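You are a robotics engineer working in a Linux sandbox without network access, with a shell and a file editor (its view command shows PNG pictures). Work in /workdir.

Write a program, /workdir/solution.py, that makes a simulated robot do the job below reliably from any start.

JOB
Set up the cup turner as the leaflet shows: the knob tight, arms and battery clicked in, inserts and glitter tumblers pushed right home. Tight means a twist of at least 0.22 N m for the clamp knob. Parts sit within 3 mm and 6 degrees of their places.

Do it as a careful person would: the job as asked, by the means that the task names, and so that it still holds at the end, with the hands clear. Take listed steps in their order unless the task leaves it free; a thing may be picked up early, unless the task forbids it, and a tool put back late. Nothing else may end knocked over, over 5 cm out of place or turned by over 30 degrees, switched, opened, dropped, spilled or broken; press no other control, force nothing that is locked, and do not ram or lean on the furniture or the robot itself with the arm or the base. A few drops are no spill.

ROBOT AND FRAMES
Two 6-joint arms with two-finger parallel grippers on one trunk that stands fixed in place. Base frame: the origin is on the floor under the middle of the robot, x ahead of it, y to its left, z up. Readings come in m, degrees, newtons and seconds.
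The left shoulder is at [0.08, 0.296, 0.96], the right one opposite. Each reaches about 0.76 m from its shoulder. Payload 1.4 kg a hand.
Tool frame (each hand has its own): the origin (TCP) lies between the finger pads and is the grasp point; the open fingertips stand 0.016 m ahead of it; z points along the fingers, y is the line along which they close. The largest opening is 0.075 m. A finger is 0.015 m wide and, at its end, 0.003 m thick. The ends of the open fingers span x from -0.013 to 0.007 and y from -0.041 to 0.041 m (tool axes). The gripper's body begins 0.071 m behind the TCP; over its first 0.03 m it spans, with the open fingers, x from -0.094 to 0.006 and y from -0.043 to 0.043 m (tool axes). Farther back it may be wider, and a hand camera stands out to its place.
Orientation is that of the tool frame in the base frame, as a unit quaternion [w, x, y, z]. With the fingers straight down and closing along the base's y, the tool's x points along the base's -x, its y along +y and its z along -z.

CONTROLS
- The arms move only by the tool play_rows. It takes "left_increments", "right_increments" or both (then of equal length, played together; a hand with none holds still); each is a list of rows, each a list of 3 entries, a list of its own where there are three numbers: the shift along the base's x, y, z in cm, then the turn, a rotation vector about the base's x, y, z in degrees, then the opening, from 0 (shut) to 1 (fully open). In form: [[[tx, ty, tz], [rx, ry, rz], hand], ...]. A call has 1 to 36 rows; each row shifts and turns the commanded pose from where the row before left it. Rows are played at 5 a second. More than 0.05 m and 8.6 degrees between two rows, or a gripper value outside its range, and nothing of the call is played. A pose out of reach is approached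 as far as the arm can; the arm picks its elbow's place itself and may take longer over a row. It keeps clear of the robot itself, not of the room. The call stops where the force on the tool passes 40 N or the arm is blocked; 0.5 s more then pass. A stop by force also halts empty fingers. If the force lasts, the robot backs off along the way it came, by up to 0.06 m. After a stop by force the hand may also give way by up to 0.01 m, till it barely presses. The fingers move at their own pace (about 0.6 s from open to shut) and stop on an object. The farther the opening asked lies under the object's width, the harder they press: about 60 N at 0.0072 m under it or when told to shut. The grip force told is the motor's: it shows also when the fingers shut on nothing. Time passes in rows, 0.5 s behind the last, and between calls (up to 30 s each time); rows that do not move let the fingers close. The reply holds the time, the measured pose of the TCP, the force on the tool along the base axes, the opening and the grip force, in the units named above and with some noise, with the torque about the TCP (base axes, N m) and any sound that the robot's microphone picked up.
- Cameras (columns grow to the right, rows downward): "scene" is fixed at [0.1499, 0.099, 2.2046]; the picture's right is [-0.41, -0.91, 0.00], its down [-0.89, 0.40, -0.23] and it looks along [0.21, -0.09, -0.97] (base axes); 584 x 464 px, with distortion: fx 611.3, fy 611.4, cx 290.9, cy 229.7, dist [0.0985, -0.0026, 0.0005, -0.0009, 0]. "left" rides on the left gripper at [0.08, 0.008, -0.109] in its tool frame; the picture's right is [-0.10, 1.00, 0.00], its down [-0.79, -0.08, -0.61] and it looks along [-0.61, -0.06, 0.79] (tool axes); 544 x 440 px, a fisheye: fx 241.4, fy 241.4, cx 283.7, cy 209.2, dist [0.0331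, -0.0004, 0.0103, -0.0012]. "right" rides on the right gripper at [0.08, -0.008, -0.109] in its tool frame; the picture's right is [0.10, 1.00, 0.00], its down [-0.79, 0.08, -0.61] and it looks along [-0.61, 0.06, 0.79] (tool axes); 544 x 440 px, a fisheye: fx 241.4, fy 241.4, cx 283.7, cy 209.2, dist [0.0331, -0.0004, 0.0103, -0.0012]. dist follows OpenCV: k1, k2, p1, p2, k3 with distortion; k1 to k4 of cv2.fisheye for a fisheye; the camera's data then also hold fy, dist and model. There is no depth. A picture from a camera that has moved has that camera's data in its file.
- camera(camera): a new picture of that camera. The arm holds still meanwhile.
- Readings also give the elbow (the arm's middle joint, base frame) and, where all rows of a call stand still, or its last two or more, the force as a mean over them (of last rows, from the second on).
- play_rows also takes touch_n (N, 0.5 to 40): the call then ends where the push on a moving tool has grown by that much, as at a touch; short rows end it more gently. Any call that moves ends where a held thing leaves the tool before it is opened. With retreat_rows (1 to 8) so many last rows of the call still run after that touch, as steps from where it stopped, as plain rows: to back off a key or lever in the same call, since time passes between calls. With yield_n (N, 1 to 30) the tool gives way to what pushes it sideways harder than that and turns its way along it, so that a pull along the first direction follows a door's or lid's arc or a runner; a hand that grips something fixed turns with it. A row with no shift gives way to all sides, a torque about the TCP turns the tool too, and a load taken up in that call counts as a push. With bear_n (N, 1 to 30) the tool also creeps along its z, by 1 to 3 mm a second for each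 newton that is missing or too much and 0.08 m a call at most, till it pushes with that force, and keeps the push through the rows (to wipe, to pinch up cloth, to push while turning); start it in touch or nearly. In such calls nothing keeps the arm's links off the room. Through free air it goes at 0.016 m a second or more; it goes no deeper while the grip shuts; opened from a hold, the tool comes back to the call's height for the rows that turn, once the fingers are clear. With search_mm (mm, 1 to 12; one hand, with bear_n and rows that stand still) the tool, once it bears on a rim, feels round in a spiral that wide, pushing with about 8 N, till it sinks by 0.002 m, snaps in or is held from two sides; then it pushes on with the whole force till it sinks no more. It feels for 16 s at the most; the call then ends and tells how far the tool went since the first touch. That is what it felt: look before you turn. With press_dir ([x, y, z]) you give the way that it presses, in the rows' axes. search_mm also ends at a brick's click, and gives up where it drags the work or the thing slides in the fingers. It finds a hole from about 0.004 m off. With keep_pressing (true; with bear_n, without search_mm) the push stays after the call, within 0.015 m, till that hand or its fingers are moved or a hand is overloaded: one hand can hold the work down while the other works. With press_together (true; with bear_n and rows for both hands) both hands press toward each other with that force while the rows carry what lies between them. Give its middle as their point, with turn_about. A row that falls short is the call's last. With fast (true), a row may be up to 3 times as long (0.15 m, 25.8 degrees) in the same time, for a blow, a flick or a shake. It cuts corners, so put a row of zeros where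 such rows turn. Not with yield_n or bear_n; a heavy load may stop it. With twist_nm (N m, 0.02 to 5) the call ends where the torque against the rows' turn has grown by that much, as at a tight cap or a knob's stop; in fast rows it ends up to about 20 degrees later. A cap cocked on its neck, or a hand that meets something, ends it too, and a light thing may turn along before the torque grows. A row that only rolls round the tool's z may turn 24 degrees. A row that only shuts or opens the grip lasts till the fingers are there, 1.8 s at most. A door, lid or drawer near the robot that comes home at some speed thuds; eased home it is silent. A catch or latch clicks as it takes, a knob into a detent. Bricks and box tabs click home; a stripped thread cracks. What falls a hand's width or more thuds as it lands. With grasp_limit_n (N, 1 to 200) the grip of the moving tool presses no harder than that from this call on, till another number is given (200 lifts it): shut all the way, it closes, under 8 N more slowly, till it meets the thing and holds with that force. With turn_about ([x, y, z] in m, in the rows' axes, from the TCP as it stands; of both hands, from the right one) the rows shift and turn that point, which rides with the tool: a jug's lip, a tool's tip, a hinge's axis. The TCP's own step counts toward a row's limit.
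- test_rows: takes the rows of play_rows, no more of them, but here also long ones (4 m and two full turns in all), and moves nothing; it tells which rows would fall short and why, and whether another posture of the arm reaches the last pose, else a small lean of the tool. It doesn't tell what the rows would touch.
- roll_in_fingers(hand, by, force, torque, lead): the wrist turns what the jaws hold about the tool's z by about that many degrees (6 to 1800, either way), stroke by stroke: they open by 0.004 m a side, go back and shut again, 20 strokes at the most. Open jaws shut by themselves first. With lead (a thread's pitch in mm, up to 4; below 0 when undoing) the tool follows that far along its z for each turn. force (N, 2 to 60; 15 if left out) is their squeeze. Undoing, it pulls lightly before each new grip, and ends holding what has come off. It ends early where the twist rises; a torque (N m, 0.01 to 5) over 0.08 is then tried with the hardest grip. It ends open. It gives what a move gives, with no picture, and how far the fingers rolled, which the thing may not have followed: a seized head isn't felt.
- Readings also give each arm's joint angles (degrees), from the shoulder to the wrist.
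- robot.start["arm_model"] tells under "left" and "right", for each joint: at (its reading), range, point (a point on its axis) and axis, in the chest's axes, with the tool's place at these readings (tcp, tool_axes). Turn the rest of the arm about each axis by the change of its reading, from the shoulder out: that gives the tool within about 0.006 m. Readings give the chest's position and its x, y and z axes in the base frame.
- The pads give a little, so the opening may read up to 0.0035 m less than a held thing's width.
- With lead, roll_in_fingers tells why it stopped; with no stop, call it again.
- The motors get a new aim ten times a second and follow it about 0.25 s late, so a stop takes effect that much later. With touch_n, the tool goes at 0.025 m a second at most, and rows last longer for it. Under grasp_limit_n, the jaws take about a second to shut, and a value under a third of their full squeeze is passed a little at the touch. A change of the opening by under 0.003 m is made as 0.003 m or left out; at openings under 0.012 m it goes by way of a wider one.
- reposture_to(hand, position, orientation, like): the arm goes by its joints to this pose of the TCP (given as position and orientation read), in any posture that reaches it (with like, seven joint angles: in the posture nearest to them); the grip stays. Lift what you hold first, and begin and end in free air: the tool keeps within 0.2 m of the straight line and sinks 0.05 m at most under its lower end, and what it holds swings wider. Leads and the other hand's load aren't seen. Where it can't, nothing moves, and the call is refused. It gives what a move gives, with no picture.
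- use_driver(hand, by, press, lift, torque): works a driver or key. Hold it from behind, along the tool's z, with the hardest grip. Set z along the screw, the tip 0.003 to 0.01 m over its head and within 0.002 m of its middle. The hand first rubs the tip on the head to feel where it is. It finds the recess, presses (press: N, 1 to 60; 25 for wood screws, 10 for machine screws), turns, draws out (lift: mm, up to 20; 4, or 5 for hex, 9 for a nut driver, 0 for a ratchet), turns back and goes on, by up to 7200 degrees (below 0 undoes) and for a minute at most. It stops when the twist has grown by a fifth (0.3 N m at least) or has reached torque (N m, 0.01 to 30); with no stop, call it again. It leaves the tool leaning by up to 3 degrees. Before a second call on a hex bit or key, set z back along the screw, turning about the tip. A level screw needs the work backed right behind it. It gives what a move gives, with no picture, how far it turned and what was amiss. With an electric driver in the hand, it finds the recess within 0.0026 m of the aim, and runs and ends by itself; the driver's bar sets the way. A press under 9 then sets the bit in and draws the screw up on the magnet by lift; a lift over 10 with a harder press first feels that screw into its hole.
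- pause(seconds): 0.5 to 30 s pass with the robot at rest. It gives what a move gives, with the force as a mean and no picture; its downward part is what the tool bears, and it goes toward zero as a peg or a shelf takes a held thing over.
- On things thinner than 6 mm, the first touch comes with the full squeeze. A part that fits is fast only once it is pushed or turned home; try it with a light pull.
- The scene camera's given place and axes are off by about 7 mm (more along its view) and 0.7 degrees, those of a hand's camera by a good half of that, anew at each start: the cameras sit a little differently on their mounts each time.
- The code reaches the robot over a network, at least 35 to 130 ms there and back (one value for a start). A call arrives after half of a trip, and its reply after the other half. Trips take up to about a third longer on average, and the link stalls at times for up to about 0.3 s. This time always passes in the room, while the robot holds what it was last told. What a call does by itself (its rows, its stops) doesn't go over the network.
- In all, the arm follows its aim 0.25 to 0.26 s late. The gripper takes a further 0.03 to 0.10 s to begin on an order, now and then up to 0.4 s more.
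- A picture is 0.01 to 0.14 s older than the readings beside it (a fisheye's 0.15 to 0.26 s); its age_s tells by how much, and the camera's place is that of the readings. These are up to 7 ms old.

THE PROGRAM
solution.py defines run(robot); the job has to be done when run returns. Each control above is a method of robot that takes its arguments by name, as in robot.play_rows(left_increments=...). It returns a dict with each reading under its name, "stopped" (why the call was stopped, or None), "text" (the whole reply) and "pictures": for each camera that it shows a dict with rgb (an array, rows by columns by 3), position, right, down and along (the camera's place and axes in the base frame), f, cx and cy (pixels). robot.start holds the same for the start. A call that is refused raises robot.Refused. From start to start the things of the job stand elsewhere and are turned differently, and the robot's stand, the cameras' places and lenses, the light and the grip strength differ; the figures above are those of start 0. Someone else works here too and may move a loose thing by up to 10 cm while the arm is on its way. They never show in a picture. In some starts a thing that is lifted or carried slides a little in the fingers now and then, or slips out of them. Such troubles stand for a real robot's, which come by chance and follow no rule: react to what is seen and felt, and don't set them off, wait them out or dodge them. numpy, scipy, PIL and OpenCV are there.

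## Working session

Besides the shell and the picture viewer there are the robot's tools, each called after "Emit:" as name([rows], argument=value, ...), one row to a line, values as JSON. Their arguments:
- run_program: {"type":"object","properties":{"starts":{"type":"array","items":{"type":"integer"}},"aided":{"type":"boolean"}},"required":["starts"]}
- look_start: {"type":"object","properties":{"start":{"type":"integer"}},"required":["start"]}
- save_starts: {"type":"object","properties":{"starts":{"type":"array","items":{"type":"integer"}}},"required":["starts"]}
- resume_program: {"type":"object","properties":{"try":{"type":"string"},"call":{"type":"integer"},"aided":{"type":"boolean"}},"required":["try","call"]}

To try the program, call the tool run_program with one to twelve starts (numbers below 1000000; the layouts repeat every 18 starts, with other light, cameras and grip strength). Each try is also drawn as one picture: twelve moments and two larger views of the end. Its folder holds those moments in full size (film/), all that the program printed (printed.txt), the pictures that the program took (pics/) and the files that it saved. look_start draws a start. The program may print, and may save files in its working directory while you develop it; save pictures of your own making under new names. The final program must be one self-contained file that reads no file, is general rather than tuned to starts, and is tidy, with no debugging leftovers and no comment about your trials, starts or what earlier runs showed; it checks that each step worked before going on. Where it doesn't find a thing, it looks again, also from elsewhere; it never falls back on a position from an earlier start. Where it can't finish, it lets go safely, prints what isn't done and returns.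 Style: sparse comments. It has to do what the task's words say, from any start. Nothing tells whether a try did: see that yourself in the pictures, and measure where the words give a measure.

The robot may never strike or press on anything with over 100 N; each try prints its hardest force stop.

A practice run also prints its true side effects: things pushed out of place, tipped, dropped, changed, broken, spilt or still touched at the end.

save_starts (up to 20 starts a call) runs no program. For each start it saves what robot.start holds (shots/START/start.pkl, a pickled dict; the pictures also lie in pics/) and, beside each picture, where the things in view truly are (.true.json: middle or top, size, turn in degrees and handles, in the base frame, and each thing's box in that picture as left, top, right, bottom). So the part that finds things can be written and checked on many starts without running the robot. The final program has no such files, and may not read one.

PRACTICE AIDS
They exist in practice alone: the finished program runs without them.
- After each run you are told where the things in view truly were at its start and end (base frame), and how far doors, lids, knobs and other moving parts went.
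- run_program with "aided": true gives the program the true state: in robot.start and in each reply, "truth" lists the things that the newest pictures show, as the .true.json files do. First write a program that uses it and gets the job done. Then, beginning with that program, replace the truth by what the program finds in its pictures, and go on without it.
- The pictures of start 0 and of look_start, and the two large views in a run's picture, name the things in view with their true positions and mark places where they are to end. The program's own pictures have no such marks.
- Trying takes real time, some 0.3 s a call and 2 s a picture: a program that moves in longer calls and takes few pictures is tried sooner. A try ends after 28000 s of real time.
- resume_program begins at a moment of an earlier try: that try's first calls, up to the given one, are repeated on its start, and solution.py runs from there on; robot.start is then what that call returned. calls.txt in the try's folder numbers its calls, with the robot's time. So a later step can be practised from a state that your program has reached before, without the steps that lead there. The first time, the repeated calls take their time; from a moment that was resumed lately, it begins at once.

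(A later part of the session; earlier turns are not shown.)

```bash
cd /workdir; cat dev/p3_hand.py
```

```text
# ---------------------------------------------------------------- the arms

FULL_WIDTH = 0.075
STIFFNESS = np.array([300.0, 390.0, 350.0, 15.0, 13.0, 9.5])
HAND_BALLS = np.array([(-44.5, 0, -185), (-44.5, 0, -130), (-44.5, 35, -80), (-44.5, -35, -80), (-20, 0, -35)]) * MM
BALL_RADII = np.array([45] * 5 + [86] + [57] * 4 + [55, 73, 34, 21, 21, 24]) * MM
BODY_BALLS = np.array([(79, 0, -119, 25), (-31, 0, -235, 61), (-61, 0, -68, 61), (-18, 0, -9, 44),
                       (-12, 32, -47, 31), (-12, -32, -47, 31)]) * MM
PLATFORM = (0, 0, 0.8265), (0.16, 0.432, 0.024), 0.0
DOWN = pose(R=np.diag([-1.0, 1.0, -1.0]))


class Trouble(Exception):
    pass


def spin(axis, angles):
    K = np.cross(np.eye(3), axis)
    a = np.asarray(angles)[..., None, None]
    return np.eye(3) + np.sin(a) * K + (1 - np.cos(a)) * K @ K


def angle_about(axis, a, b):
    return np.arctan2(np.cross(a, b) @ axis, (a * b).sum(-1) - (a @ axis) * (b @ axis))


class Linkage:
    """Forward and inverse kinematics of one arm, from the robot's own description."""

    def __init__(self, start, side):
        model, used = start["arm_model"][side], [0, 1, 3, 4, 5, 6]
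        chest = pose(start["chest position"], np.array(start["chest axes"], float).T)
        self.at, self.range = (np.array(model[k], float)[used] * DEG for k in ("at", "range"))
        self.points = apply(chest, np.array(model["point"], float)[used])
        self.axes = unit(np.array(model["axis"], float)[used] @ chest[:3, :3].T)
        self.tool = chest @ pose(model["tcp"], Rotation.from_matrix(np.array(model["tool_axes"]).T).as_matrix())
        self.wrist = self.points[5] + self.axes[5] * ((self.points[4] - self.points[5]) @ self.axes[5])

    def forward(self, q):
        """The tool's pose, and a point on and the direction of each joint's axis, for one posture or many."""
        T, points, axes = np.broadcast_to(np.eye(4), q.shape[:-1] + (4, 4)), [], []
        for k, (point, axis) in enumerate(zip(self.points, self.axes)):
            points.append(T[..., :3, :3] @ point + T[..., :3, 3])
            axes.append(T[..., :3, :3] @ axis)
            R = spin(axis, q[..., k] - self.at[k])
            T = T @ pose(point - R @ point, R)
        return T @ self.tool, np.stack(points, -2), np.stack(axes, -2)

    def loads(self, q):
        """The torque of the arm's weight on each joint."""
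        T, P, A = self.forward(q)
        masses = [(k, weight, (P[..., k, :] + P[..., k + 1, :]) / 2) for k, weight in ((1, 12), (2, 10), (3, 6))]
        masses.append((5, 8, P[..., 5, :] + 0.04 * T[..., :3, 2]))
        return sum(weight * (np.cross(EZ, centre[..., None, :] - P) * A).sum(-1) * (np.arange(6) <= last)
                   for last, weight, centre in masses)

    def inverse(self, T):
        """Joint angles for one pose or many."""
        P, A = self.points, self.axes
        D = T @ inv(self.tool)
        wrist = D[..., :3, :3] @ self.wrist + D[..., :3, 3] - P[0]
        swing = angle_about(A[0], self.wrist - P[0], wrist)
        back = spin(A[0], -swing)
        R, wrist = back @ D[..., :3, :3], (back @ wrist[..., None])[..., 0] + P[0]
        last = R @ A[5]
        a, b = A[1] @ A[5], A[1] @ np.cross(A[4], A[5])
        side = np.arctan2(b, a) - np.sign(b) * np.arccos(np.clip(last @ A[1] / np.hypot(a, b), -1, 1))
        pitch = angle_about(A[1], spin(A[4], side) @ A[5], last)
        rest = np.swapaxes(spin(A[1], pitch) @ spin(A[4], side), -1, -2) @ R
        roll = angle_about(A[5], A[4], rest @ A[4])
        reach = wrist - spin(A[1], pitch) @ (self.wrist - P[3]) - P[1]
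        upper, lower, reach = (v - A[1] * (v @ A[1])[..., None] for v in (P[2] - P[1], P[3] - P[2], reach))
        bent = angle_about(A[1], upper, lower)
        cosine = ((reach ** 2).sum(-1) - upper @ upper - lower @ lower) / (2 * norm(upper) * norm(lower))
        elbow = np.sign(bent) * np.arccos(np.clip(cosine, -1, 1)) - bent
        shoulder = angle_about(A[1], upper + spin(A[1], elbow) @ lower, reach)
        return wrap(self.at + np.stack([swing, shoulder, elbow, pitch - shoulder - elbow, side, roll], -1), 2 * np.pi)


class Calibration:
    """A Kalman filter for where the tool truly is, against where the motors say it is."""

    SPREAD = np.r_[[0.6 * DEG, 0.6 * DEG, 0.6 * DEG, 2 * DEG, 1.5 * DEG, 0.5 * DEG], [0.02 * DEG] * 2, [0.05 * DEG] * 4,
                   [3 * MM] * 3, 0.4 * DEG, 0.4 * DEG, 2.5 * DEG, 15 * MM, 15 * MM, 3 * MM, 0.2 * DEG, 0.2 * DEG, 1.5 * DEG]
    ROOM, PIVOT = slice(18, 24), np.array([0.45, 0, 0.8])
    LOCAL = np.r_[[0.7 * MM] * 3, [0.18 * DEG] * 3]

    def __init__(self, linkage):
        self.linkage = linkage
        self.state = np.zeros(30)
        self.state[8:10] = 0.1 * DEG
        self.cover = np.diag(np.r_[self.SPREAD, self.LOCAL] ** 2)
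        self.anchor = linkage.tool

    def memory(self, read):
        distance, angle = gap(read, self.anchor)
        return np.exp(-distance / 0.15 - angle / 60)

    def basis(self, read, memory):
        q, p, R = self.linkage.inverse(read), read[:3, 3], read[:3, :3]
        _, P, A = self.linkage.forward(q)
        J = np.vstack([np.cross(A, p - P).T, A.T])
        room = np.block([[np.eye(3), np.cross(np.eye(3), p - self.PIVOT).T], [np.zeros((3, 3)), np.eye(3)]])
        return np.hstack([J, J * self.linkage.loads(q), block_diag(R, R), room, memory * np.eye(6)])

    def error(self, read):
        return self.basis(read, self.memory(read)) @ self.state

    def true(self, read):
        e = self.error(read)
        return pose(read[:3, 3] + e[:3], rot(e[3:]) @ read[:3, :3])

    def reading(self, true):
        read = true
        for _ in range(3):
            e = self.error(read)
            read = pose(true[:3, 3] - e[:3], rot(-e[3:]) @ true[:3, :3])
        return read

    def joints(self, true):
        """About what the joints read when the tool is at one true pose or many."""
        room = pose(self.PIVOT) @ exp6(self.state[self.ROOM]) @ pose(-self.PIVOT)
        q = self.linkage.inverse(inv(room) @ true @ inv(exp6(self.state[12:18])))
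        return q - self.state[:6] - self.state[6:12] * self.linkage.loads(q)

    def doubt(self, read):
        """The spread of the true pose, in the tool's axes."""
        memory = self.memory(read)
        B = block_diag(read[:3, :3].T, read[:3, :3].T) @ self.basis(read, memory)
        return np.linalg.cholesky(B @ self.cover @ B.T + np.diag(self.LOCAL ** 2) * (1.3 - memory ** 2))

    def learn(self, read, true, cover):
        fade = np.r_[np.ones(24), np.full(6, min(self.memory(read), 0.85))]
        self.state, self.anchor = self.state * fade, read
        self.cover = self.cover * np.outer(fade, fade) + np.diag(np.r_[np.zeros(24), self.LOCAL ** 2] * (1 - fade ** 2))
        B, R = self.basis(read, 1.0), block_diag(true[:3, :3], true[:3, :3])
        gain = self.cover @ B.T @ np.linalg.inv(B @ self.cover @ B.T + R @ cover @ R.T)
        self.state = self.state + gain @ (np.r_[true[:3, 3] - read[:3, 3], rotvec(true @ inv(read))] - B @ self.state)
        self.cover = self.cover - gain @ B @ self.cover


class Link:
    """The line to the robot; keeps the newest readings, and whether a catch was heard to take."""

    def __init__(self, robot):
        self.robot, self.last, self.clicked = robot, robot.start, False

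    def call(self, name, **arguments):
        try:
            reply = getattr(self.robot, name)(**arguments)
        except self.robot.Refused as refusal:
            raise Trouble("the robot refused a move (%s)" % refusal)
        if "left_position" in reply:
            self.last = reply
        for sound in re.findall("snap|click|pop", str(reply.get("heard"))):
            self.clicked = sound != "pop"
        return reply


class Hand:
    """One arm. Poses given to it are true poses in the room; aim is its command in the motors' terms."""

    def __init__(self, link, side):
        self.link, self.side, self.sign = link, side, 1 if side == "left" else -1
        self.linkage = Linkage(link.last, side)
        self.calibration = Calibration(self.linkage)
        self.told_mount = inv(self.linkage.tool) @ camera_pose(link.last["pictures"][side])
        self.mount = self.told_mount
        self.update()
        self.aim = self.read
        self.opening = min(self.width / FULL_WIDTH, 1.0)
        self.held, self.held_width = None, None
        self.shunned = []

    def update(self):
        readings = self.link.last
        w, x, y, z = readings[self.side + "_orientation"]
        self.read = pose(readings[self.side + "_position"], Rotation.from_quat([x, y, z, w]).as_matrix())
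        self.T = self.calibration.true(self.read)
        self.width = readings[self.side + "_width"]
        self.load, self.twist = norm(readings[self.side + "_ft_force"]), readings[self.side + "_torque"][2]

    def rows(self, aims):
        return [[((b - a)[:3, 3] * 100).tolist(), (rotvec(b @ inv(a)) / DEG).tolist(), float(self.opening)]
                for a, b in zip(aims, aims[1:])]

    def may(self, path):
        """Whether the robot would let the arm through these poses."""
        picks = np.unique(np.linspace(len(path) - 1, 0, 34).astype(int))
        rows = self.rows([self.aim] + [self.calibration.reading(path[k]) for k in picks])
        return "fall short" not in self.link.call("test_rows", **{self.side + "_increments": rows})["text"]

    def play(self, aims, rest=0, beside=None, **options):
        """Run through these commanded poses, one row each; beside is another hand with its last command."""
        aims = list(aims) + [aims[-1] if len(aims) else self.aim] * rest
        plans = {self: aims}
        if beside:
            plans[beside[0]] = [blend(beside[0].aim, beside[1], (k + 1) / len(aims)) for k in range(len(aims))]
        for first in range(0, len(aims), 36):
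            batches = {hand: [hand.aim] + plan[first:first + 36] for hand, plan in plans.items()}
            rows = {hand.side + "_increments": hand.rows(batch) for hand, batch in batches.items()}
            reply = self.link.call("play_rows", **rows, **options)
            if any("out of reach" in key for key in reply):
                reply["stopped"] = reply["stopped"] or "out of reach"
            for hand, batch in batches.items():
                hand.update()
                hand.aim = hand.read if reply["stopped"] else batch[-1]
            if self.held and ("left the tool" in (reply["stopped"] or "") or self.width < self.held_width - 6 * MM):
                part = self.drop()
                part.lost, part.T = True, moved(part.T, min(0, TABLE_LEVEL + 0.08 - part.T[2, 3]) * EZ)
                raise Trouble("the %s fell from the %s hand" % (part.kind, self.side))
            if reply["stopped"] and not options:
                raise Trouble("the %s hand was held up (%s)" % (self.side, reply["stopped"]))
            if reply["stopped"]:
                break
        return reply

    def hold(self, part):
        part.attach(self)
        self.held, self.held_width = part, self.width

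    def drop(self):
        part, self.held = self.held, None
        part.attach(None)
        return part

    def rows_along(self, path, speed):
        """Poses along a path of commanded poses, at speed (m per row), gentle at both ends."""
        path = [self.aim] + list(path)
        lengths = [max(d / speed, a / min(7.5, speed * 400)) for d, a in map(gap, path, path[1:])]
        marks = np.r_[0, np.cumsum(lengths) + 1e-9 * np.arange(1, len(path))]
        pace = np.ones(int(np.ceil(marks[-1] + 1.2)) if marks[-1] > 1 else 1)
        pace[[0, -1]] = 0.4
        aims = []
        for s in np.cumsum(pace) / pace.sum() * marks[-1]:
            k = min(np.searchsorted(marks, s), len(path) - 1)
            aims.append(blend(path[k - 1], path[k], (s - marks[k - 1]) / (marks[k] - marks[k - 1])))
        return aims

    def go(self, *path, speed=0.03, rest=0, **options):
        return self.play(self.rows_along([self.calibration.reading(T) for T in path], speed), rest, **options)

    def follow(self, path, speed):
        """Go along a path, keeping the lead that the command has over the tool."""
        lead = inv(self.read) @ self.aim
        return self.play(self.rows_along([self.calibration.reading(T) @ lead for T in path], speed))

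    def step(self, by, speed=0.012):
        return self.play(self.rows_along([moved(self.aim, by)], speed))

    def creep(self, T, way, marks):
        """Come up to T along way by these marks (mm short of it), steering by the readings against the friction."""
        for left in marks:
            error = T[:3, 3] - way * left * MM - self.T[:3, 3]
            along = way * (error @ way)
            aim = pose(self.aim[:3, 3] + 0.9 * along + 0.7 * (error - along),
                       rot(0.6 * rotvec(T @ inv(self.T))) @ self.aim[:3, :3])
            self.play(self.rows_along([aim], 0.012))

    def strained(self, aim, force, point):
        """The command under which the soft joints, at rest under aim, press with this force at that point."""
        q = self.linkage.inverse(aim)
        _, points, axes = self.linkage.forward(q)
        return self.linkage.forward(q + (axes * np.cross(point - points, force)).sum(1) / STIFFNESS)[0]

    def relax(self):
        self.play(self.rows_along([self.read], 0.006))

    def preshape(self, width):
        self.opening = float(np.clip(width / FULL_WIDTH, 0, 1))

    def jaws(self, width):
        self.preshape(width)
        self.play([self.aim])

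    def picture(self):
        picture = self.link.call("camera", camera=self.side)["pictures"][self.side]
        view = View(picture, camera_pose(picture))
        view.hand, view.read, view.width = self, view.T @ inv(self.told_mount), self.width
        return view

    def place(self, view):
        view.T = self.calibration.true(view.read) @ self.mount
        view.own = gripper_parts(inv(self.mount), view.width, view) + [new_part("neck", inv(self.mount), view)]

    def find_mount(self, views):
        """Measure where the camera sits on the hand from the outlines of the fingers."""
        backdrop, sigma = new_part("backdrop", np.eye(4)), spread((3, 3, 6), 0.25)
        fingers = [gripper_parts(np.eye(4), view.width) for view in views]
        camera = copy.copy(views[0])
        camera.T, camera.own = self.told_mount, []
        locate(camera, camera, fingers[0][:2], fingers[0] + [backdrop], sigma)
        edge_sets = []
        for view, parts in zip(views, fingers):
            camera.smooth = view.smooth
            edge_sets.append(Edges(camera, parts[:2], parts + [backdrop], 4))
            edge_sets[-1].weight[edge_sets[-1].sides[:, 0] == edge_sets[-1].sides[:, 1]] = 0
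        adjust(edge_sets, {camera: (self.told_mount, sigma)})
        self.mount = camera.T

    def reaches(self, T):
        """Degrees to spare in the tightest joint, or mm to the robot's own body if less; for one pose or many."""
        q = self.calibration.joints(T)
        room = np.minimum(q - self.linkage.range[:, 0], self.linkage.range[:, 1] - q).min(-1) / DEG
        T = self.linkage.forward(q)[0]
        centres = BODY_BALLS[:, :3] @ np.swapaxes(T[..., :3, :3], -1, -2) + T[..., None, :3, 3]
        gaps = []
        for middle, half, radius in (PLATFORM, (self.linkage.points[0], (0, 0, 0.04), 0.055)):
            out = np.abs(centres - middle) - half
            gaps.append(norm(np.maximum(out, 0), axis=-1) - radius - BODY_BALLS[:, 3] - 5 * MM)
        bend = q[..., 2] / DEG - 20
        return np.minimum(np.minimum(room, np.where(bend > -2, bend, -90)), np.min(gaps, (0, -1)) / MM)

    def balls(self, T):
        """Centres of the balls that cover the arm, for one pose or many."""
        P = self.linkage.forward(self.linkage.inverse(T))[1]
        links = [P[..., j, :] + (P[..., j + 1, :] - P[..., j, :]) * k / 5 for j, n in ((1, 5), (2, 6)) for k in range(n)]
        return np.stack(links + [T[..., :3, :3] @ p + T[..., :3, 3] for p in HAND_BALLS], -2)

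    def bulk(self):
        return gripper_parts(self.T, self.width) + [new_part("wrist", self.T)] + [self.held] * bool(self.held)

    def skin(self):
        own = np.vstack([finger_skin(max(self.width, self.opening * FULL_WIDTH)), BODY_SKIN])
        return np.vstack([own, apply(self.held.local, SKINS[self.held.kind])]) if self.held else own


def apart(a, b):
    """The gap between two arms, given their balls."""
    return (norm(a[..., None, :] - b[..., None, :, :], axis=-1) - BALL_RADII - BALL_RADII[:, None]).min((-1, -2))
```

```bash
cd /workdir; cat dev/p4c_find.py dev/p4d_survey.py
```

```text
# ---------------------------------------------------------------- finding parts

SIDES = [np.eye(4), turn(EX, 90), turn(EX, -90), turn(EY, 90), turn(EY, -90), turn(EX, 180)]
ALIKE = {"bar": [A @ B for A in turns(EZ, 180) for B in turns(EY, 180)], "knob": turns(EZ, 60), "pan": turns(EZ, 180),
         "arm": turns(EX, 90), "insert": [A @ B for A in turns(EZ, 180) for B in turns(EX, 5)],
         "red": turns(EX, 5), "blue": turns(EX, 5), "rest": turns(EZ, 180)}
FLAT = ("base", "rest")
FOOTING = {kind: np.vstack([SHAPES[kind].corners, PATCHES[kind][0][::3]]) for kind in SKINS}
FOOTING["knob"] = np.vstack([SHAPES["knob"].solids[0].corners]
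                            + [apply(T, np.array([(0, 17, -0.5), (0, 17, 10.2)]) * MM) for T in turns(EZ, 60)])


def twins(kind, T):
    return T @ np.array(ALIKE.get(kind, [np.eye(4)]))


def likest(kind, T, other):
    """Of the poses that look the same as T, the one turned most like the other."""
    same = twins(kind, T)
    return same[(same[:, :3, :3] * other[:3, :3]).sum((1, 2)).argmax()]


def stands_like(kind, T, other):
    return (twins(kind, T)[:, 2, :3] @ other[2, :3]).max() > 0.9


def distinct(kind, poses, degrees):
    kept = []
    for T in poses:
        if not kept or np.einsum("aij,bij->ab", twins(kind, T)[:, :3, :3], np.array(kept)[:, :3, :3]).max() < 1 + 2 * np.cos(degrees * DEG):
            kept.append(T)
    return np.array(kept)


def misfit(tint, material, up):
    mean, sigma = tint_of(material, up)
    off = (tint - mean) / sigma
    off[..., 0] *= np.where(off[..., 0] < 0, 0.5, 1)  # it may lie in a shadow
    return 0.5 * (off ** 2).sum(-1)


class Evidence:
    """What a picture shows that the known things don't explain."""

    def __init__(self, view, scene):
        self.view, self.eye = view, view.T[:3, 3]
        h, w = view.smooth.shape[:2]
        uv = np.stack(np.meshgrid(np.arange(0.5, w, 2), np.arange(0.5, h, 2)), -1)
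        self.rays, self.size = view.rays(uv).reshape(-1, 3), uv.shape[:2]
        self.depth, _, self.material, self.normal = cast(scene + view.own, self.eye, self.rays)
        self.depth[~view.inside(uv).ravel()] = 0
        self.tint = np.log((view.smooth + FLARE) / (BOARD_COLOUR + FLARE)) @ TO_TINT
        board = self.tint[::2, ::2].reshape(-1, 3)[(self.material == MATERIAL["board"]) & (self.depth > 0)]
        if len(board) > 100:
            blue = board[:, 2] - board[:, 1]
            white = np.median(board[(blue >= np.percentile(blue, 70)) & (blue <= np.percentile(blue, 90))], 0)
            off = misfit(board - white, MATERIAL["board"], np.ones(1))
            self.tint -= np.median(board[off <= max(off.min(), 4)], 0)
        self.explain()

    def explain(self):
        material, up = (a.reshape(self.size) for a in (self.material, self.normal[:, 2]))
        fits = [misfit(self.tint[::2, ::2], np.roll(material, d, axis), np.roll(up, d, axis)) for d in (-1, 1) for axis in (0, 1)]
        self.explained = np.minimum(np.min(fits, 0), 5)

    def add(self, part):
        depth, _, material, normal = cast([part], self.eye, self.rays)
        nearer = depth < self.depth
        self.depth[nearer], self.material[nearer], self.normal[nearer] = depth[nearer], material[nearer], normal[nearer]
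        self.explain()

    def gain(self, points, materials, up):
        """How much better (-1 to 1) the picture is explained with such faces there, and where that is seen."""
        uv = np.rint(self.view.project(points) / 2).astype(int)
        u, v = (np.clip(uv[..., k], 0, self.size[1 - k] - 1) for k in (0, 1))
        seen = norm(points - self.eye, axis=-1) < self.depth.reshape(self.size)[v, u] + 4 * MM
        return np.clip((self.explained[v, u] - misfit(self.tint[2 * v, 2 * u], materials, up)) / 3, -1, 1) * seen, seen

    def weigh(self, kind, poses):
        """For a part at each pose: the gain summed over its outline, and the size of that outline."""
        points, normals, materials = PATCHES[kind]
        points, normals = swept(poses, points), normals @ np.swapaxes(poses[:, :3, :3], 1, 2)
        pick = np.nonzero(np.einsum("ijk,ijk->ij", normals, self.eye - points) > 0)
        points, normals = points[pick], normals[pick]
        size = (normals * (self.eye - points)).sum(1) / norm(self.eye - points, axis=1) ** 3
        gain, seen = self.gain(points, materials[pick[1]], unit(normals)[:, 2])
        return [np.bincount(pick[0], size * g, len(poses)) for g in (gain, seen)]


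class Relief:
    """The height of what lies on the table."""

    STEP, CORNER, SIZE = 0.003, np.array([0.05, -0.75]), (270, 500)

    def __init__(self, parts):
        self.grid = np.stack(np.meshgrid(*map(np.arange, self.SIZE), indexing="ij"), -1) * self.STEP + self.CORNER
        self.height = np.full(self.SIZE, TABLE_LEVEL - 0.1)
        for part in parts:
            self.add(part)

    def add(self, part):
        eye = np.r_[part.T[:2, 3], 300.0]
        rays = unit(np.c_[self.grid.reshape(-1, 2), np.full(np.prod(self.SIZE), TABLE_LEVEL)] - eye)
        height = np.maximum(eye[2] + cast([part], eye, rays)[0] * rays[:, 2], 0)
        self.height = np.maximum(self.height, cv2.erode(height.reshape(self.SIZE), np.ones((2, 2))))

    def at(self, points):
        cell = np.clip(((points[..., :2] - self.CORNER) / self.STEP + 1).astype(int), 0, np.array(self.SIZE) - 1)
        return self.height[cell[..., 0], cell[..., 1]]

    def lowest(self, kind, poses):
        """The height at which a part comes to lie in each of these poses."""
        points = swept(poses, FOOTING[kind])
        return poses[:, 2, 3] + (self.at(points) - points[..., 2]).max(1)

    def settle(self, kind, T):
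        """T tipped into the nearest stable pose."""
        for degrees in (4, 4, 4, 3, 2, 2, 1, 1, 0.5, 0.5, 0.25) * (kind not in FLAT) + (0,):
            tips = [np.eye(3)] + [rot(Y[:3, 0] * degrees * DEG) for Y in turn(EZ, heading(T[:3, np.abs(T[2, :3]).argmin()])) @ np.array(turns(EZ, 15))]
            tried = pose(T[:3, 3], np.array(tips) @ T[:3, :3])
            tried[:, 2, 3] = self.lowest(kind, tried)
            T = tried[(tried[:, 2, 3] + 1e-6 * (np.arange(len(tips)) > 0)).argmin()]
        return T


class Finder:
    """Looks for parts in some pictures, by their colours first and then by their edges."""

    def __init__(self, world, views, lost=()):
        self.world, self.lost = world, list(lost)
        self.evidence = [Evidence(view, self.scene(view)) for view in views]
        self.floor = Relief(world.fixtures[:2])
        self.relief = copy.copy(self.floor)
        for part in world.known(self.lost):
            self.relief.add(part)

    def scene(self, view):
        return [p for p in self.world.scenery(view.hand) + self.world.fixtures[2:3] if p not in self.lost]

    def add(self, part):
        for known in self.evidence + [self.relief]:
            known.add(part)

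    def peaks(self, kind, relief, near, count=3):
        points, _, materials = PATCHES[kind]
        material = np.bincount(materials).argmax()
        size = np.sort(np.ptp(points[materials == material], axis=0))
        grid, ground = relief.grid[::2, ::2], relief.height[::2, ::2]
        total = np.zeros_like(ground)
        for share in (0.5, 0.9):
            points = np.dstack([grid, ground + share * size[0]])
            gains, seen = zip(*(e.gain(points, material, np.array([[[0.2]], [[1.0]]])) for e in self.evidence))
            total += np.max(gains, 1).sum(0) / (np.sum(seen, 0) + 1)
        total = cv2.GaussianBlur(total, (0, 0), np.sqrt(size[1] * size[2]) / 5 / (2 * relief.STEP))
        total[(np.abs(apply(inv(self.world.board.T), np.dstack([grid, ground]))) > (0.225, 0.54, 0.1)).any(-1)] = -9
        if near is not None:
            total -= 2 * (norm(grid - near[:2], axis=-1) / 0.2) ** 4
        found = []
        for _ in range(count):
            k = np.unravel_index(total.argmax(), total.shape)
            if not found or total[k] > max(0.3 * best, 0):
                best = total[k] if not found else best
                found.append(np.r_[grid[k], ground[k]])
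            total[norm(grid - grid[k], axis=-1) < 0.5 * size[2] + 0.015] = -9
        return found

    def climb(self, kind, relief, evidence, poses, scales):
        """Nudge each pose into one that explains the pictures better; gives them with their values, best first."""
        size = np.ptp(SHAPES[kind].corners, axis=0)
        rows, dims = np.arange(len(poses)), 3 if kind in FLAT else 6

        def nudged(poses, amounts):
            """The poses moved by these amounts: along, across, round, up, and tipped both ways."""
            lying = poses[:, :2, :3] * size
            along = lying[rows, :, norm(lying, axis=1).argmax(1)]
            axes = spin(EZ, np.arctan2(along[:, 1], along[:, 0]))
            reach = np.abs(np.swapaxes(axes, 1, 2) @ poses[:, :3, :3]) @ size
            by = np.zeros(amounts.shape[:2] + (6,))
            by[..., [0, 1, 5, 2, 3, 4][:dims]] = amounts
            shifts = by[..., :3] * (reach * (0.2, 0.2, 0) + 0.004)[:, None] @ np.swapaxes(axes, 1, 2)
            turned = Rotation.from_rotvec((by[..., 3:] * 0.22 @ np.swapaxes(axes, 1, 2)).reshape(-1, 3)).as_matrix()
            tried = pose((poses[:, None, :3, 3] + shifts).reshape(-1, 3), turned @ poses[:, :3, :3].repeat(by.shape[1], 0))
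            floor = relief.lowest(kind, tried)
            above = np.maximum(poses[:, 2, 3] - relief.lowest(kind, poses), 0)[:, None] + shifts[..., 2]
            tried[:, 2, 3] = floor + np.clip(above.ravel(), 0, 0.008)
            gain, outline = np.sum([e.weigh(kind, tried) for e in evidence], 0)
            lifted = tried[:, 2, 3] - floor + 0.7 * (tried[:, 2, 3] - TABLE_LEVEL)
            return tried.reshape(len(poses), -1, 4, 4), gain.reshape(len(poses), -1), outline.mean(), lifted.reshape(len(poses), -1)

        for scale in scales:
            steps = np.r_[np.zeros((1, dims)), np.eye(dims), -np.eye(dims)] * scale
            tried, gain, outline, lifted = nudged(poses, np.tile(steps, (len(poses), 1, 1)))
            values = gain / (outline + 1e-6) - 4 * lifted
            ahead, back = np.maximum(values[:, 1:] - values[:, :1], 0).reshape(-1, 2, dims).swapaxes(0, 1)
            joint, gain, _, lifted = nudged(poses, np.sign(ahead - back)[:, None] * scale)
            tried, values = np.hstack([tried, joint]), np.hstack([values, gain / (outline + 1e-6) - 4 * lifted])
            poses, value = tried[rows, values.argmax(1)], values.max(1)
        return poses[np.argsort(-value)], np.sort(value)[::-1]

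    def judge(self, kind, T, evidence, tilt):
        """Fit the edges of a part at about T; gives the pose, what its edges and colours earn, and out of how much."""
        part, sigma = new_part(kind, T), spread((4, 4, 0.5 * tilt), (tilt, tilt, 5), level(T))
        scenes = [self.scene(e.view) + [part] for e in evidence]
        locate(evidence[0].view, part, [part], scenes[0], sigma, 1)
        for reach, widths in ((5, (3, 2)), (4, (1.6, 1.2, 1))):
            edge_sets = [Edges(e.view, [part], scene, reach) for e, scene in zip(evidence, scenes)]
            adjust(edge_sets, {part: (T, sigma)}, widths)
        gain, outline = np.sum([e.weigh(kind, part.T[None]) for e in evidence], 0)[:, 0]
        counts = [edges.weight.sum() if edges.count else 0 for edges in edge_sets]
        return part.T, (np.dot([edges.quality() - 0.35 for edges in edge_sets], counts), gain), (sum(counts) + 10, outline + 1e-3)

    def clearest(self, kind, T):
        outlines = [e.weigh(kind, T[None])[1][0] for e in self.evidence]
        return [self.evidence[k] for k in np.argsort(outlines)[::-1][:4]]

    def confirm(self, kind, T):
        T, earned, out_of = self.judge(kind, T, self.clearest(kind, T), 0.1 if kind in FLAT else 1.5)
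        return 0.35 + np.divide(earned, out_of).sum(), T

    def find(self, kind, near, before):
        """The merit (about 1 if sure) and pose of the likeliest such part; before is how it stood when last seen."""
        relief = self.floor if kind in FLAT else self.relief
        turned = distinct(kind, [Y @ S for S in SIDES[:1 if kind in FLAT else 6] for Y in turns(EZ, 20)], 15)
        spots, found = [], [(0.0, before)]
        for peak in self.peaks(kind, relief, near):
            evidence = self.clearest(kind, pose(peak + 0.02 * EZ))
            poses, values = self.climb(kind, relief, evidence[:3], pose(peak - EZ, turned[:, :3, :3]), (1, 0.8))
            spots.append((values[0], evidence, poses))
        for value, evidence, poses in spots:
            if value > max(0, max(spot[0] for spot in spots) - 0.25):
                poses = self.climb(kind, relief, evidence, distinct(kind, poses, 30)[:12], (0.8, 0.6, 0.4, 0.25))[0]
                turned_over = [poses[0] @ S @ Y for S in SIDES[:1 if kind in FLAT else 6] for Y in turns(EZ, 90)]
                turned_over = pose(poses[0, :3, 3] - EZ, np.array(turned_over)[:, :3, :3])
                poses = distinct(kind, np.r_[poses[:1], turned_over, poses[1:4]], 25)
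                poses = self.climb(kind, relief, evidence, poses, (0.6, 0.4, 0.25, 0.15))[0]
                usual = np.array([stands_like(kind, T, before) for T in poses])
                poses = poses[(np.cumsum(usual) <= 5) & usual | (np.arange(len(poses)) < 5)]
                judged = [self.judge(kind, relief.settle(kind, T), evidence, 0.5) for T in poses]
                if kind not in FLAT and np.ptp(relief.at(apply(poses[0], 1.1 * SKINS[kind]))) > 2 * MM:
                    judged += [self.judge(kind, T, evidence, 4) for T in poses[:2]]
                fitted, earned, out_of = map(np.array, zip(*judged))
                merits = 0.35 + (earned / np.median(out_of, 0)).sum(1) - 0.15 * (np.arange(len(judged)) >= len(poses))
                found += zip(merits, fitted)
        merit, T = max(found, key=lambda f: f[0] + 0.08 * stands_like(kind, f[1], before))
        return merit, likest(kind, T, before)

def find_board(views):
    """The pose at which a rectangle of the board's size is bluest against a band round it."""
    step, top = 0.008, TABLE_LEVEL + BOARD_THICKNESS * MM
    x, y = np.meshgrid(np.arange(0.05, 0.85, step), np.arange(-0.8, 0.8, step), indexing="ij")
    grid = np.stack([x, y, np.full_like(x, top)], -1)
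    total, count = np.zeros_like(x), np.ones_like(x)
    for view in views:
        uv, eye = view.project(grid), view.T[:3, 3]
        seen = view.inside(uv) & np.isinf(cast(view.own, eye, unit(grid - eye).reshape(-1, 3))[0]).reshape(x.shape)
        colour = np.log(view.sample(uv) + 0.05)
        total += seen * np.clip(colour[..., 2] - colour[..., 0], -0.4, 0.4)
        count += seen
    best = []
    for yaw in np.arange(-30, 30.1, 1.0):
        patch = np.stack(np.meshgrid(np.arange(-40, 41), np.arange(-70, 71), [0], indexing="ij"), -1)[:, :, 0] * step
        out = (np.abs(apply(turn(EZ, -yaw), patch)[..., :2]) - np.array(BOARD_SIZE) * MM / 2).max(-1)
        kernel = np.clip(-out / step, -1, 1) * (np.abs(out) < 0.04)
        score = cv2.filter2D(total / count, -1, kernel / np.abs(kernel).sum(), borderType=cv2.BORDER_CONSTANT)
        best.append((score.max(), tuple(grid.reshape(-1, 3)[score.argmax()]), yaw))
    score, at, yaw = max(best)
    return pose(at) @ turn(EZ, yaw), score


def calibrate(world, views):
    """Set the board, and both hands against it, from their first pictures."""
    for hand in world.hands:
        hand.find_mount([view for view in views if view.hand is hand])
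    for view in views:
        view.hand.place(view)
    world.set_board(find_board(views)[0])
    for hand in world.hands:
        own, trials = [view for view in views if view.hand is hand], []
        for first in range(len(own)):
            hand.calibration = Calibration(hand.linkage)
            trials.append((sum(world.register(view).quality for view in own[first:] + own[:first]), hand.calibration))
        hand.calibration = max(trials, key=lambda trial: trial[0])[1]
    drift = np.mean([hand.calibration.state[Calibration.ROOM] for hand in world.hands], 0) * (1, 1, 0, 0, 0, 1)
    world.board.T = pose(Calibration.PIVOT) @ exp6(-drift) @ pose(-Calibration.PIVOT) @ world.board.T
    for hand in world.hands:
        hand.calibration.state[Calibration.ROOM] -= drift
    for view in views:
        world.register(view)


# Where the left hand looks from first (x, y, z, yaw, tilt); the right hand mirrors it.
OUTLOOKS = [(0.27, 0.38, 1.0, -15, 20), (0.30, 0.12, 0.99, -35, 22), (0.40, 0.12, 0.96, 5, 12),
            (0.42, 0.33, 0.95, -45, 10), (0.32, 0.33, 0.93, 15, 18)]
ROUNDS = ("base", "red blue insert insert rest rest", "red blue insert insert pan pan motor motor battery bar arm arm knob")
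SURE = 0.75


def leaning(point, yaw, tilt):
    return pose(point) @ turn(EZ, yaw) @ turn(EY, -tilt) @ DOWN


def look_round(world):
    views = []
    outlooks = {hand: [leaning((x, 0.05 + hand.sign * y, z), hand.sign * yaw, tilt) for x, y, z, yaw, tilt in OUTLOOKS]
                for hand in world.hands}
    for hand in world.hands:
        hand.go(outlooks[hand][0])
    for hand in world.hands:
        for T, opening in zip(outlooks[hand], itertools.cycle((1.0, 0.6))):
            hand.opening = opening
            hand.go(T, speed=0.04, rest=2)
            views.append(hand.picture())
        hand.go(outlooks[hand][0])
    return views


def survey(world):
    """Find the board and all that lies on it."""
    views, merits = look_round(world), {}
    calibrate(world, views)
    for kinds in ROUNDS:
        world.parts = [part for part in world.parts if part.kind in FLAT]
        finder = Finder(world, views)
        for kind in kinds.split():
            merit, T = finder.find(kind, None, turn(EX, -90 * (kind == "battery")))
            part = new_part(kind, T if merit else world.board.T @ T)
            part.slack, part.lost, merits[part] = resting(T, 1.5, 1.5, 0.15 if kind in FLAT else 1), merit < 0.3, merit
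            world.parts.append(part)
            if not part.lost:
                finder.add(part)
            if kind == "base":
                world.base = part
                if merit < SURE:
                    seek(world, part, views)
        for view in views:
            world.register(view)
    LOG("SURVEY", " ".join("%s %.2f" % (p.kind, merits[p]) for p in world.parts))
    world.parts = [part for part in world.parts if not (part.kind == "rest" and part.lost)]
    for part in world.parts:
        if merits[part] < SURE and part.kind not in FLAT:
            seek(world, part)


def peek(world, point, earlier=(), hidden=()):
    """Take a picture of that point, from another side than the earlier ones."""
    options = []
    for hand, yaw, tilt, far in itertools.product(world.hands, range(-90, 91, 30), (0, 20, 40), (140, 190)):
        T = leaning(point, yaw, tilt) @ shift(x=-35, z=-far)
        eye, room = (T @ hand.mount)[:3, 3], hand.reaches(T)
        if room > 8 and T[2, 3] > TABLE_LEVEL + 0.16 and clearance(swept([T], hand.skin()), world.fixtures + world.lying())[0] > 0.025:
            blocked = cast(world.lying(hidden), eye, unit(point - eye)[None])[0][0] < norm(point - eye) - 0.03
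            fresh = min([norm(eye - view.T[:3, 3]) for view in earlier] + [0.15])
            cost = 3 * bool(hand.held) + 3 * blocked - 20 * fresh + 10 / room + far / 100 + gap(hand.T, T)[0]
            options.append((cost, len(options), hand, T))
    for _, _, hand, T in sorted(options)[:6]:
        world.park(world.other(hand))
        hand.opening = hand.opening if hand.held else 1.0
        if world.route(hand, T):
            world.travel(hand, T)
            return hand
    return None


def relocate(world, part, views, near):
    """Put the part where these pictures show it; tells whether they do."""
    finder = Finder(world, views, world.group(part))
    stayed, found = finder.confirm(part.kind, part.T), finder.find(part.kind, near, part.T)
    merit, T = stayed if stayed[0] + 0.12 > found[0] else found
    LOG("  relocate", part.kind, len(views), "stayed %.2f found %.2f" % (stayed[0], found[0]), P6(inv(part.T) @ found[1]))
    if merit > (0.5 if T is stayed[1] and not part.lost else SURE - 0.075 * (len(views) - 1)):
        part.T, part.lost = T, False
        part.slack = resting(T, 1.5, 1.5, 0.1 if part.kind in FLAT else 1)
        return True
    return False


def seek(world, part, views=()):
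    """Look for a part from round about where it was, and then all over the table."""
    views, here = list(views), np.r_[part.T[:2, 3], world.board.T[2, 3] + 0.02]
    around = [apply(world.board.T, (x, y, 0.02)) for x in (-0.11, 0.09) for y in (-0.42, -0.21, 0, 0.21, 0.42)]
    part.lost = True
    for point in [here] * 3 + sorted(around, key=lambda p: norm(p - here)):
        hand = peek(world, point, views, world.group(part))
        if hand:
            views.append(world.look(hand))
            if relocate(world, part, views[-4:], point):
                world.register(views[-1], part)
                return
    raise Trouble("the %s is nowhere to be seen" % part.kind)


def inspect(world, hand, part):
    """Make sure of a part that may have been moved; tells whether this hand sees it about where it was thought to be."""
    before, part.slack = part.T, resting(part.T, 3, 3, 0.1 if part.kind in FLAT else 1)
    view = world.look(hand, part)
    if relocate(world, part, [view], part.T[:3, 3]):
        world.register(view, part)
    else:
        seek(world, part, [view])
        return False
    distance, angle = gap(before, part.T)
    return distance < 0.006 and angle < 8
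```

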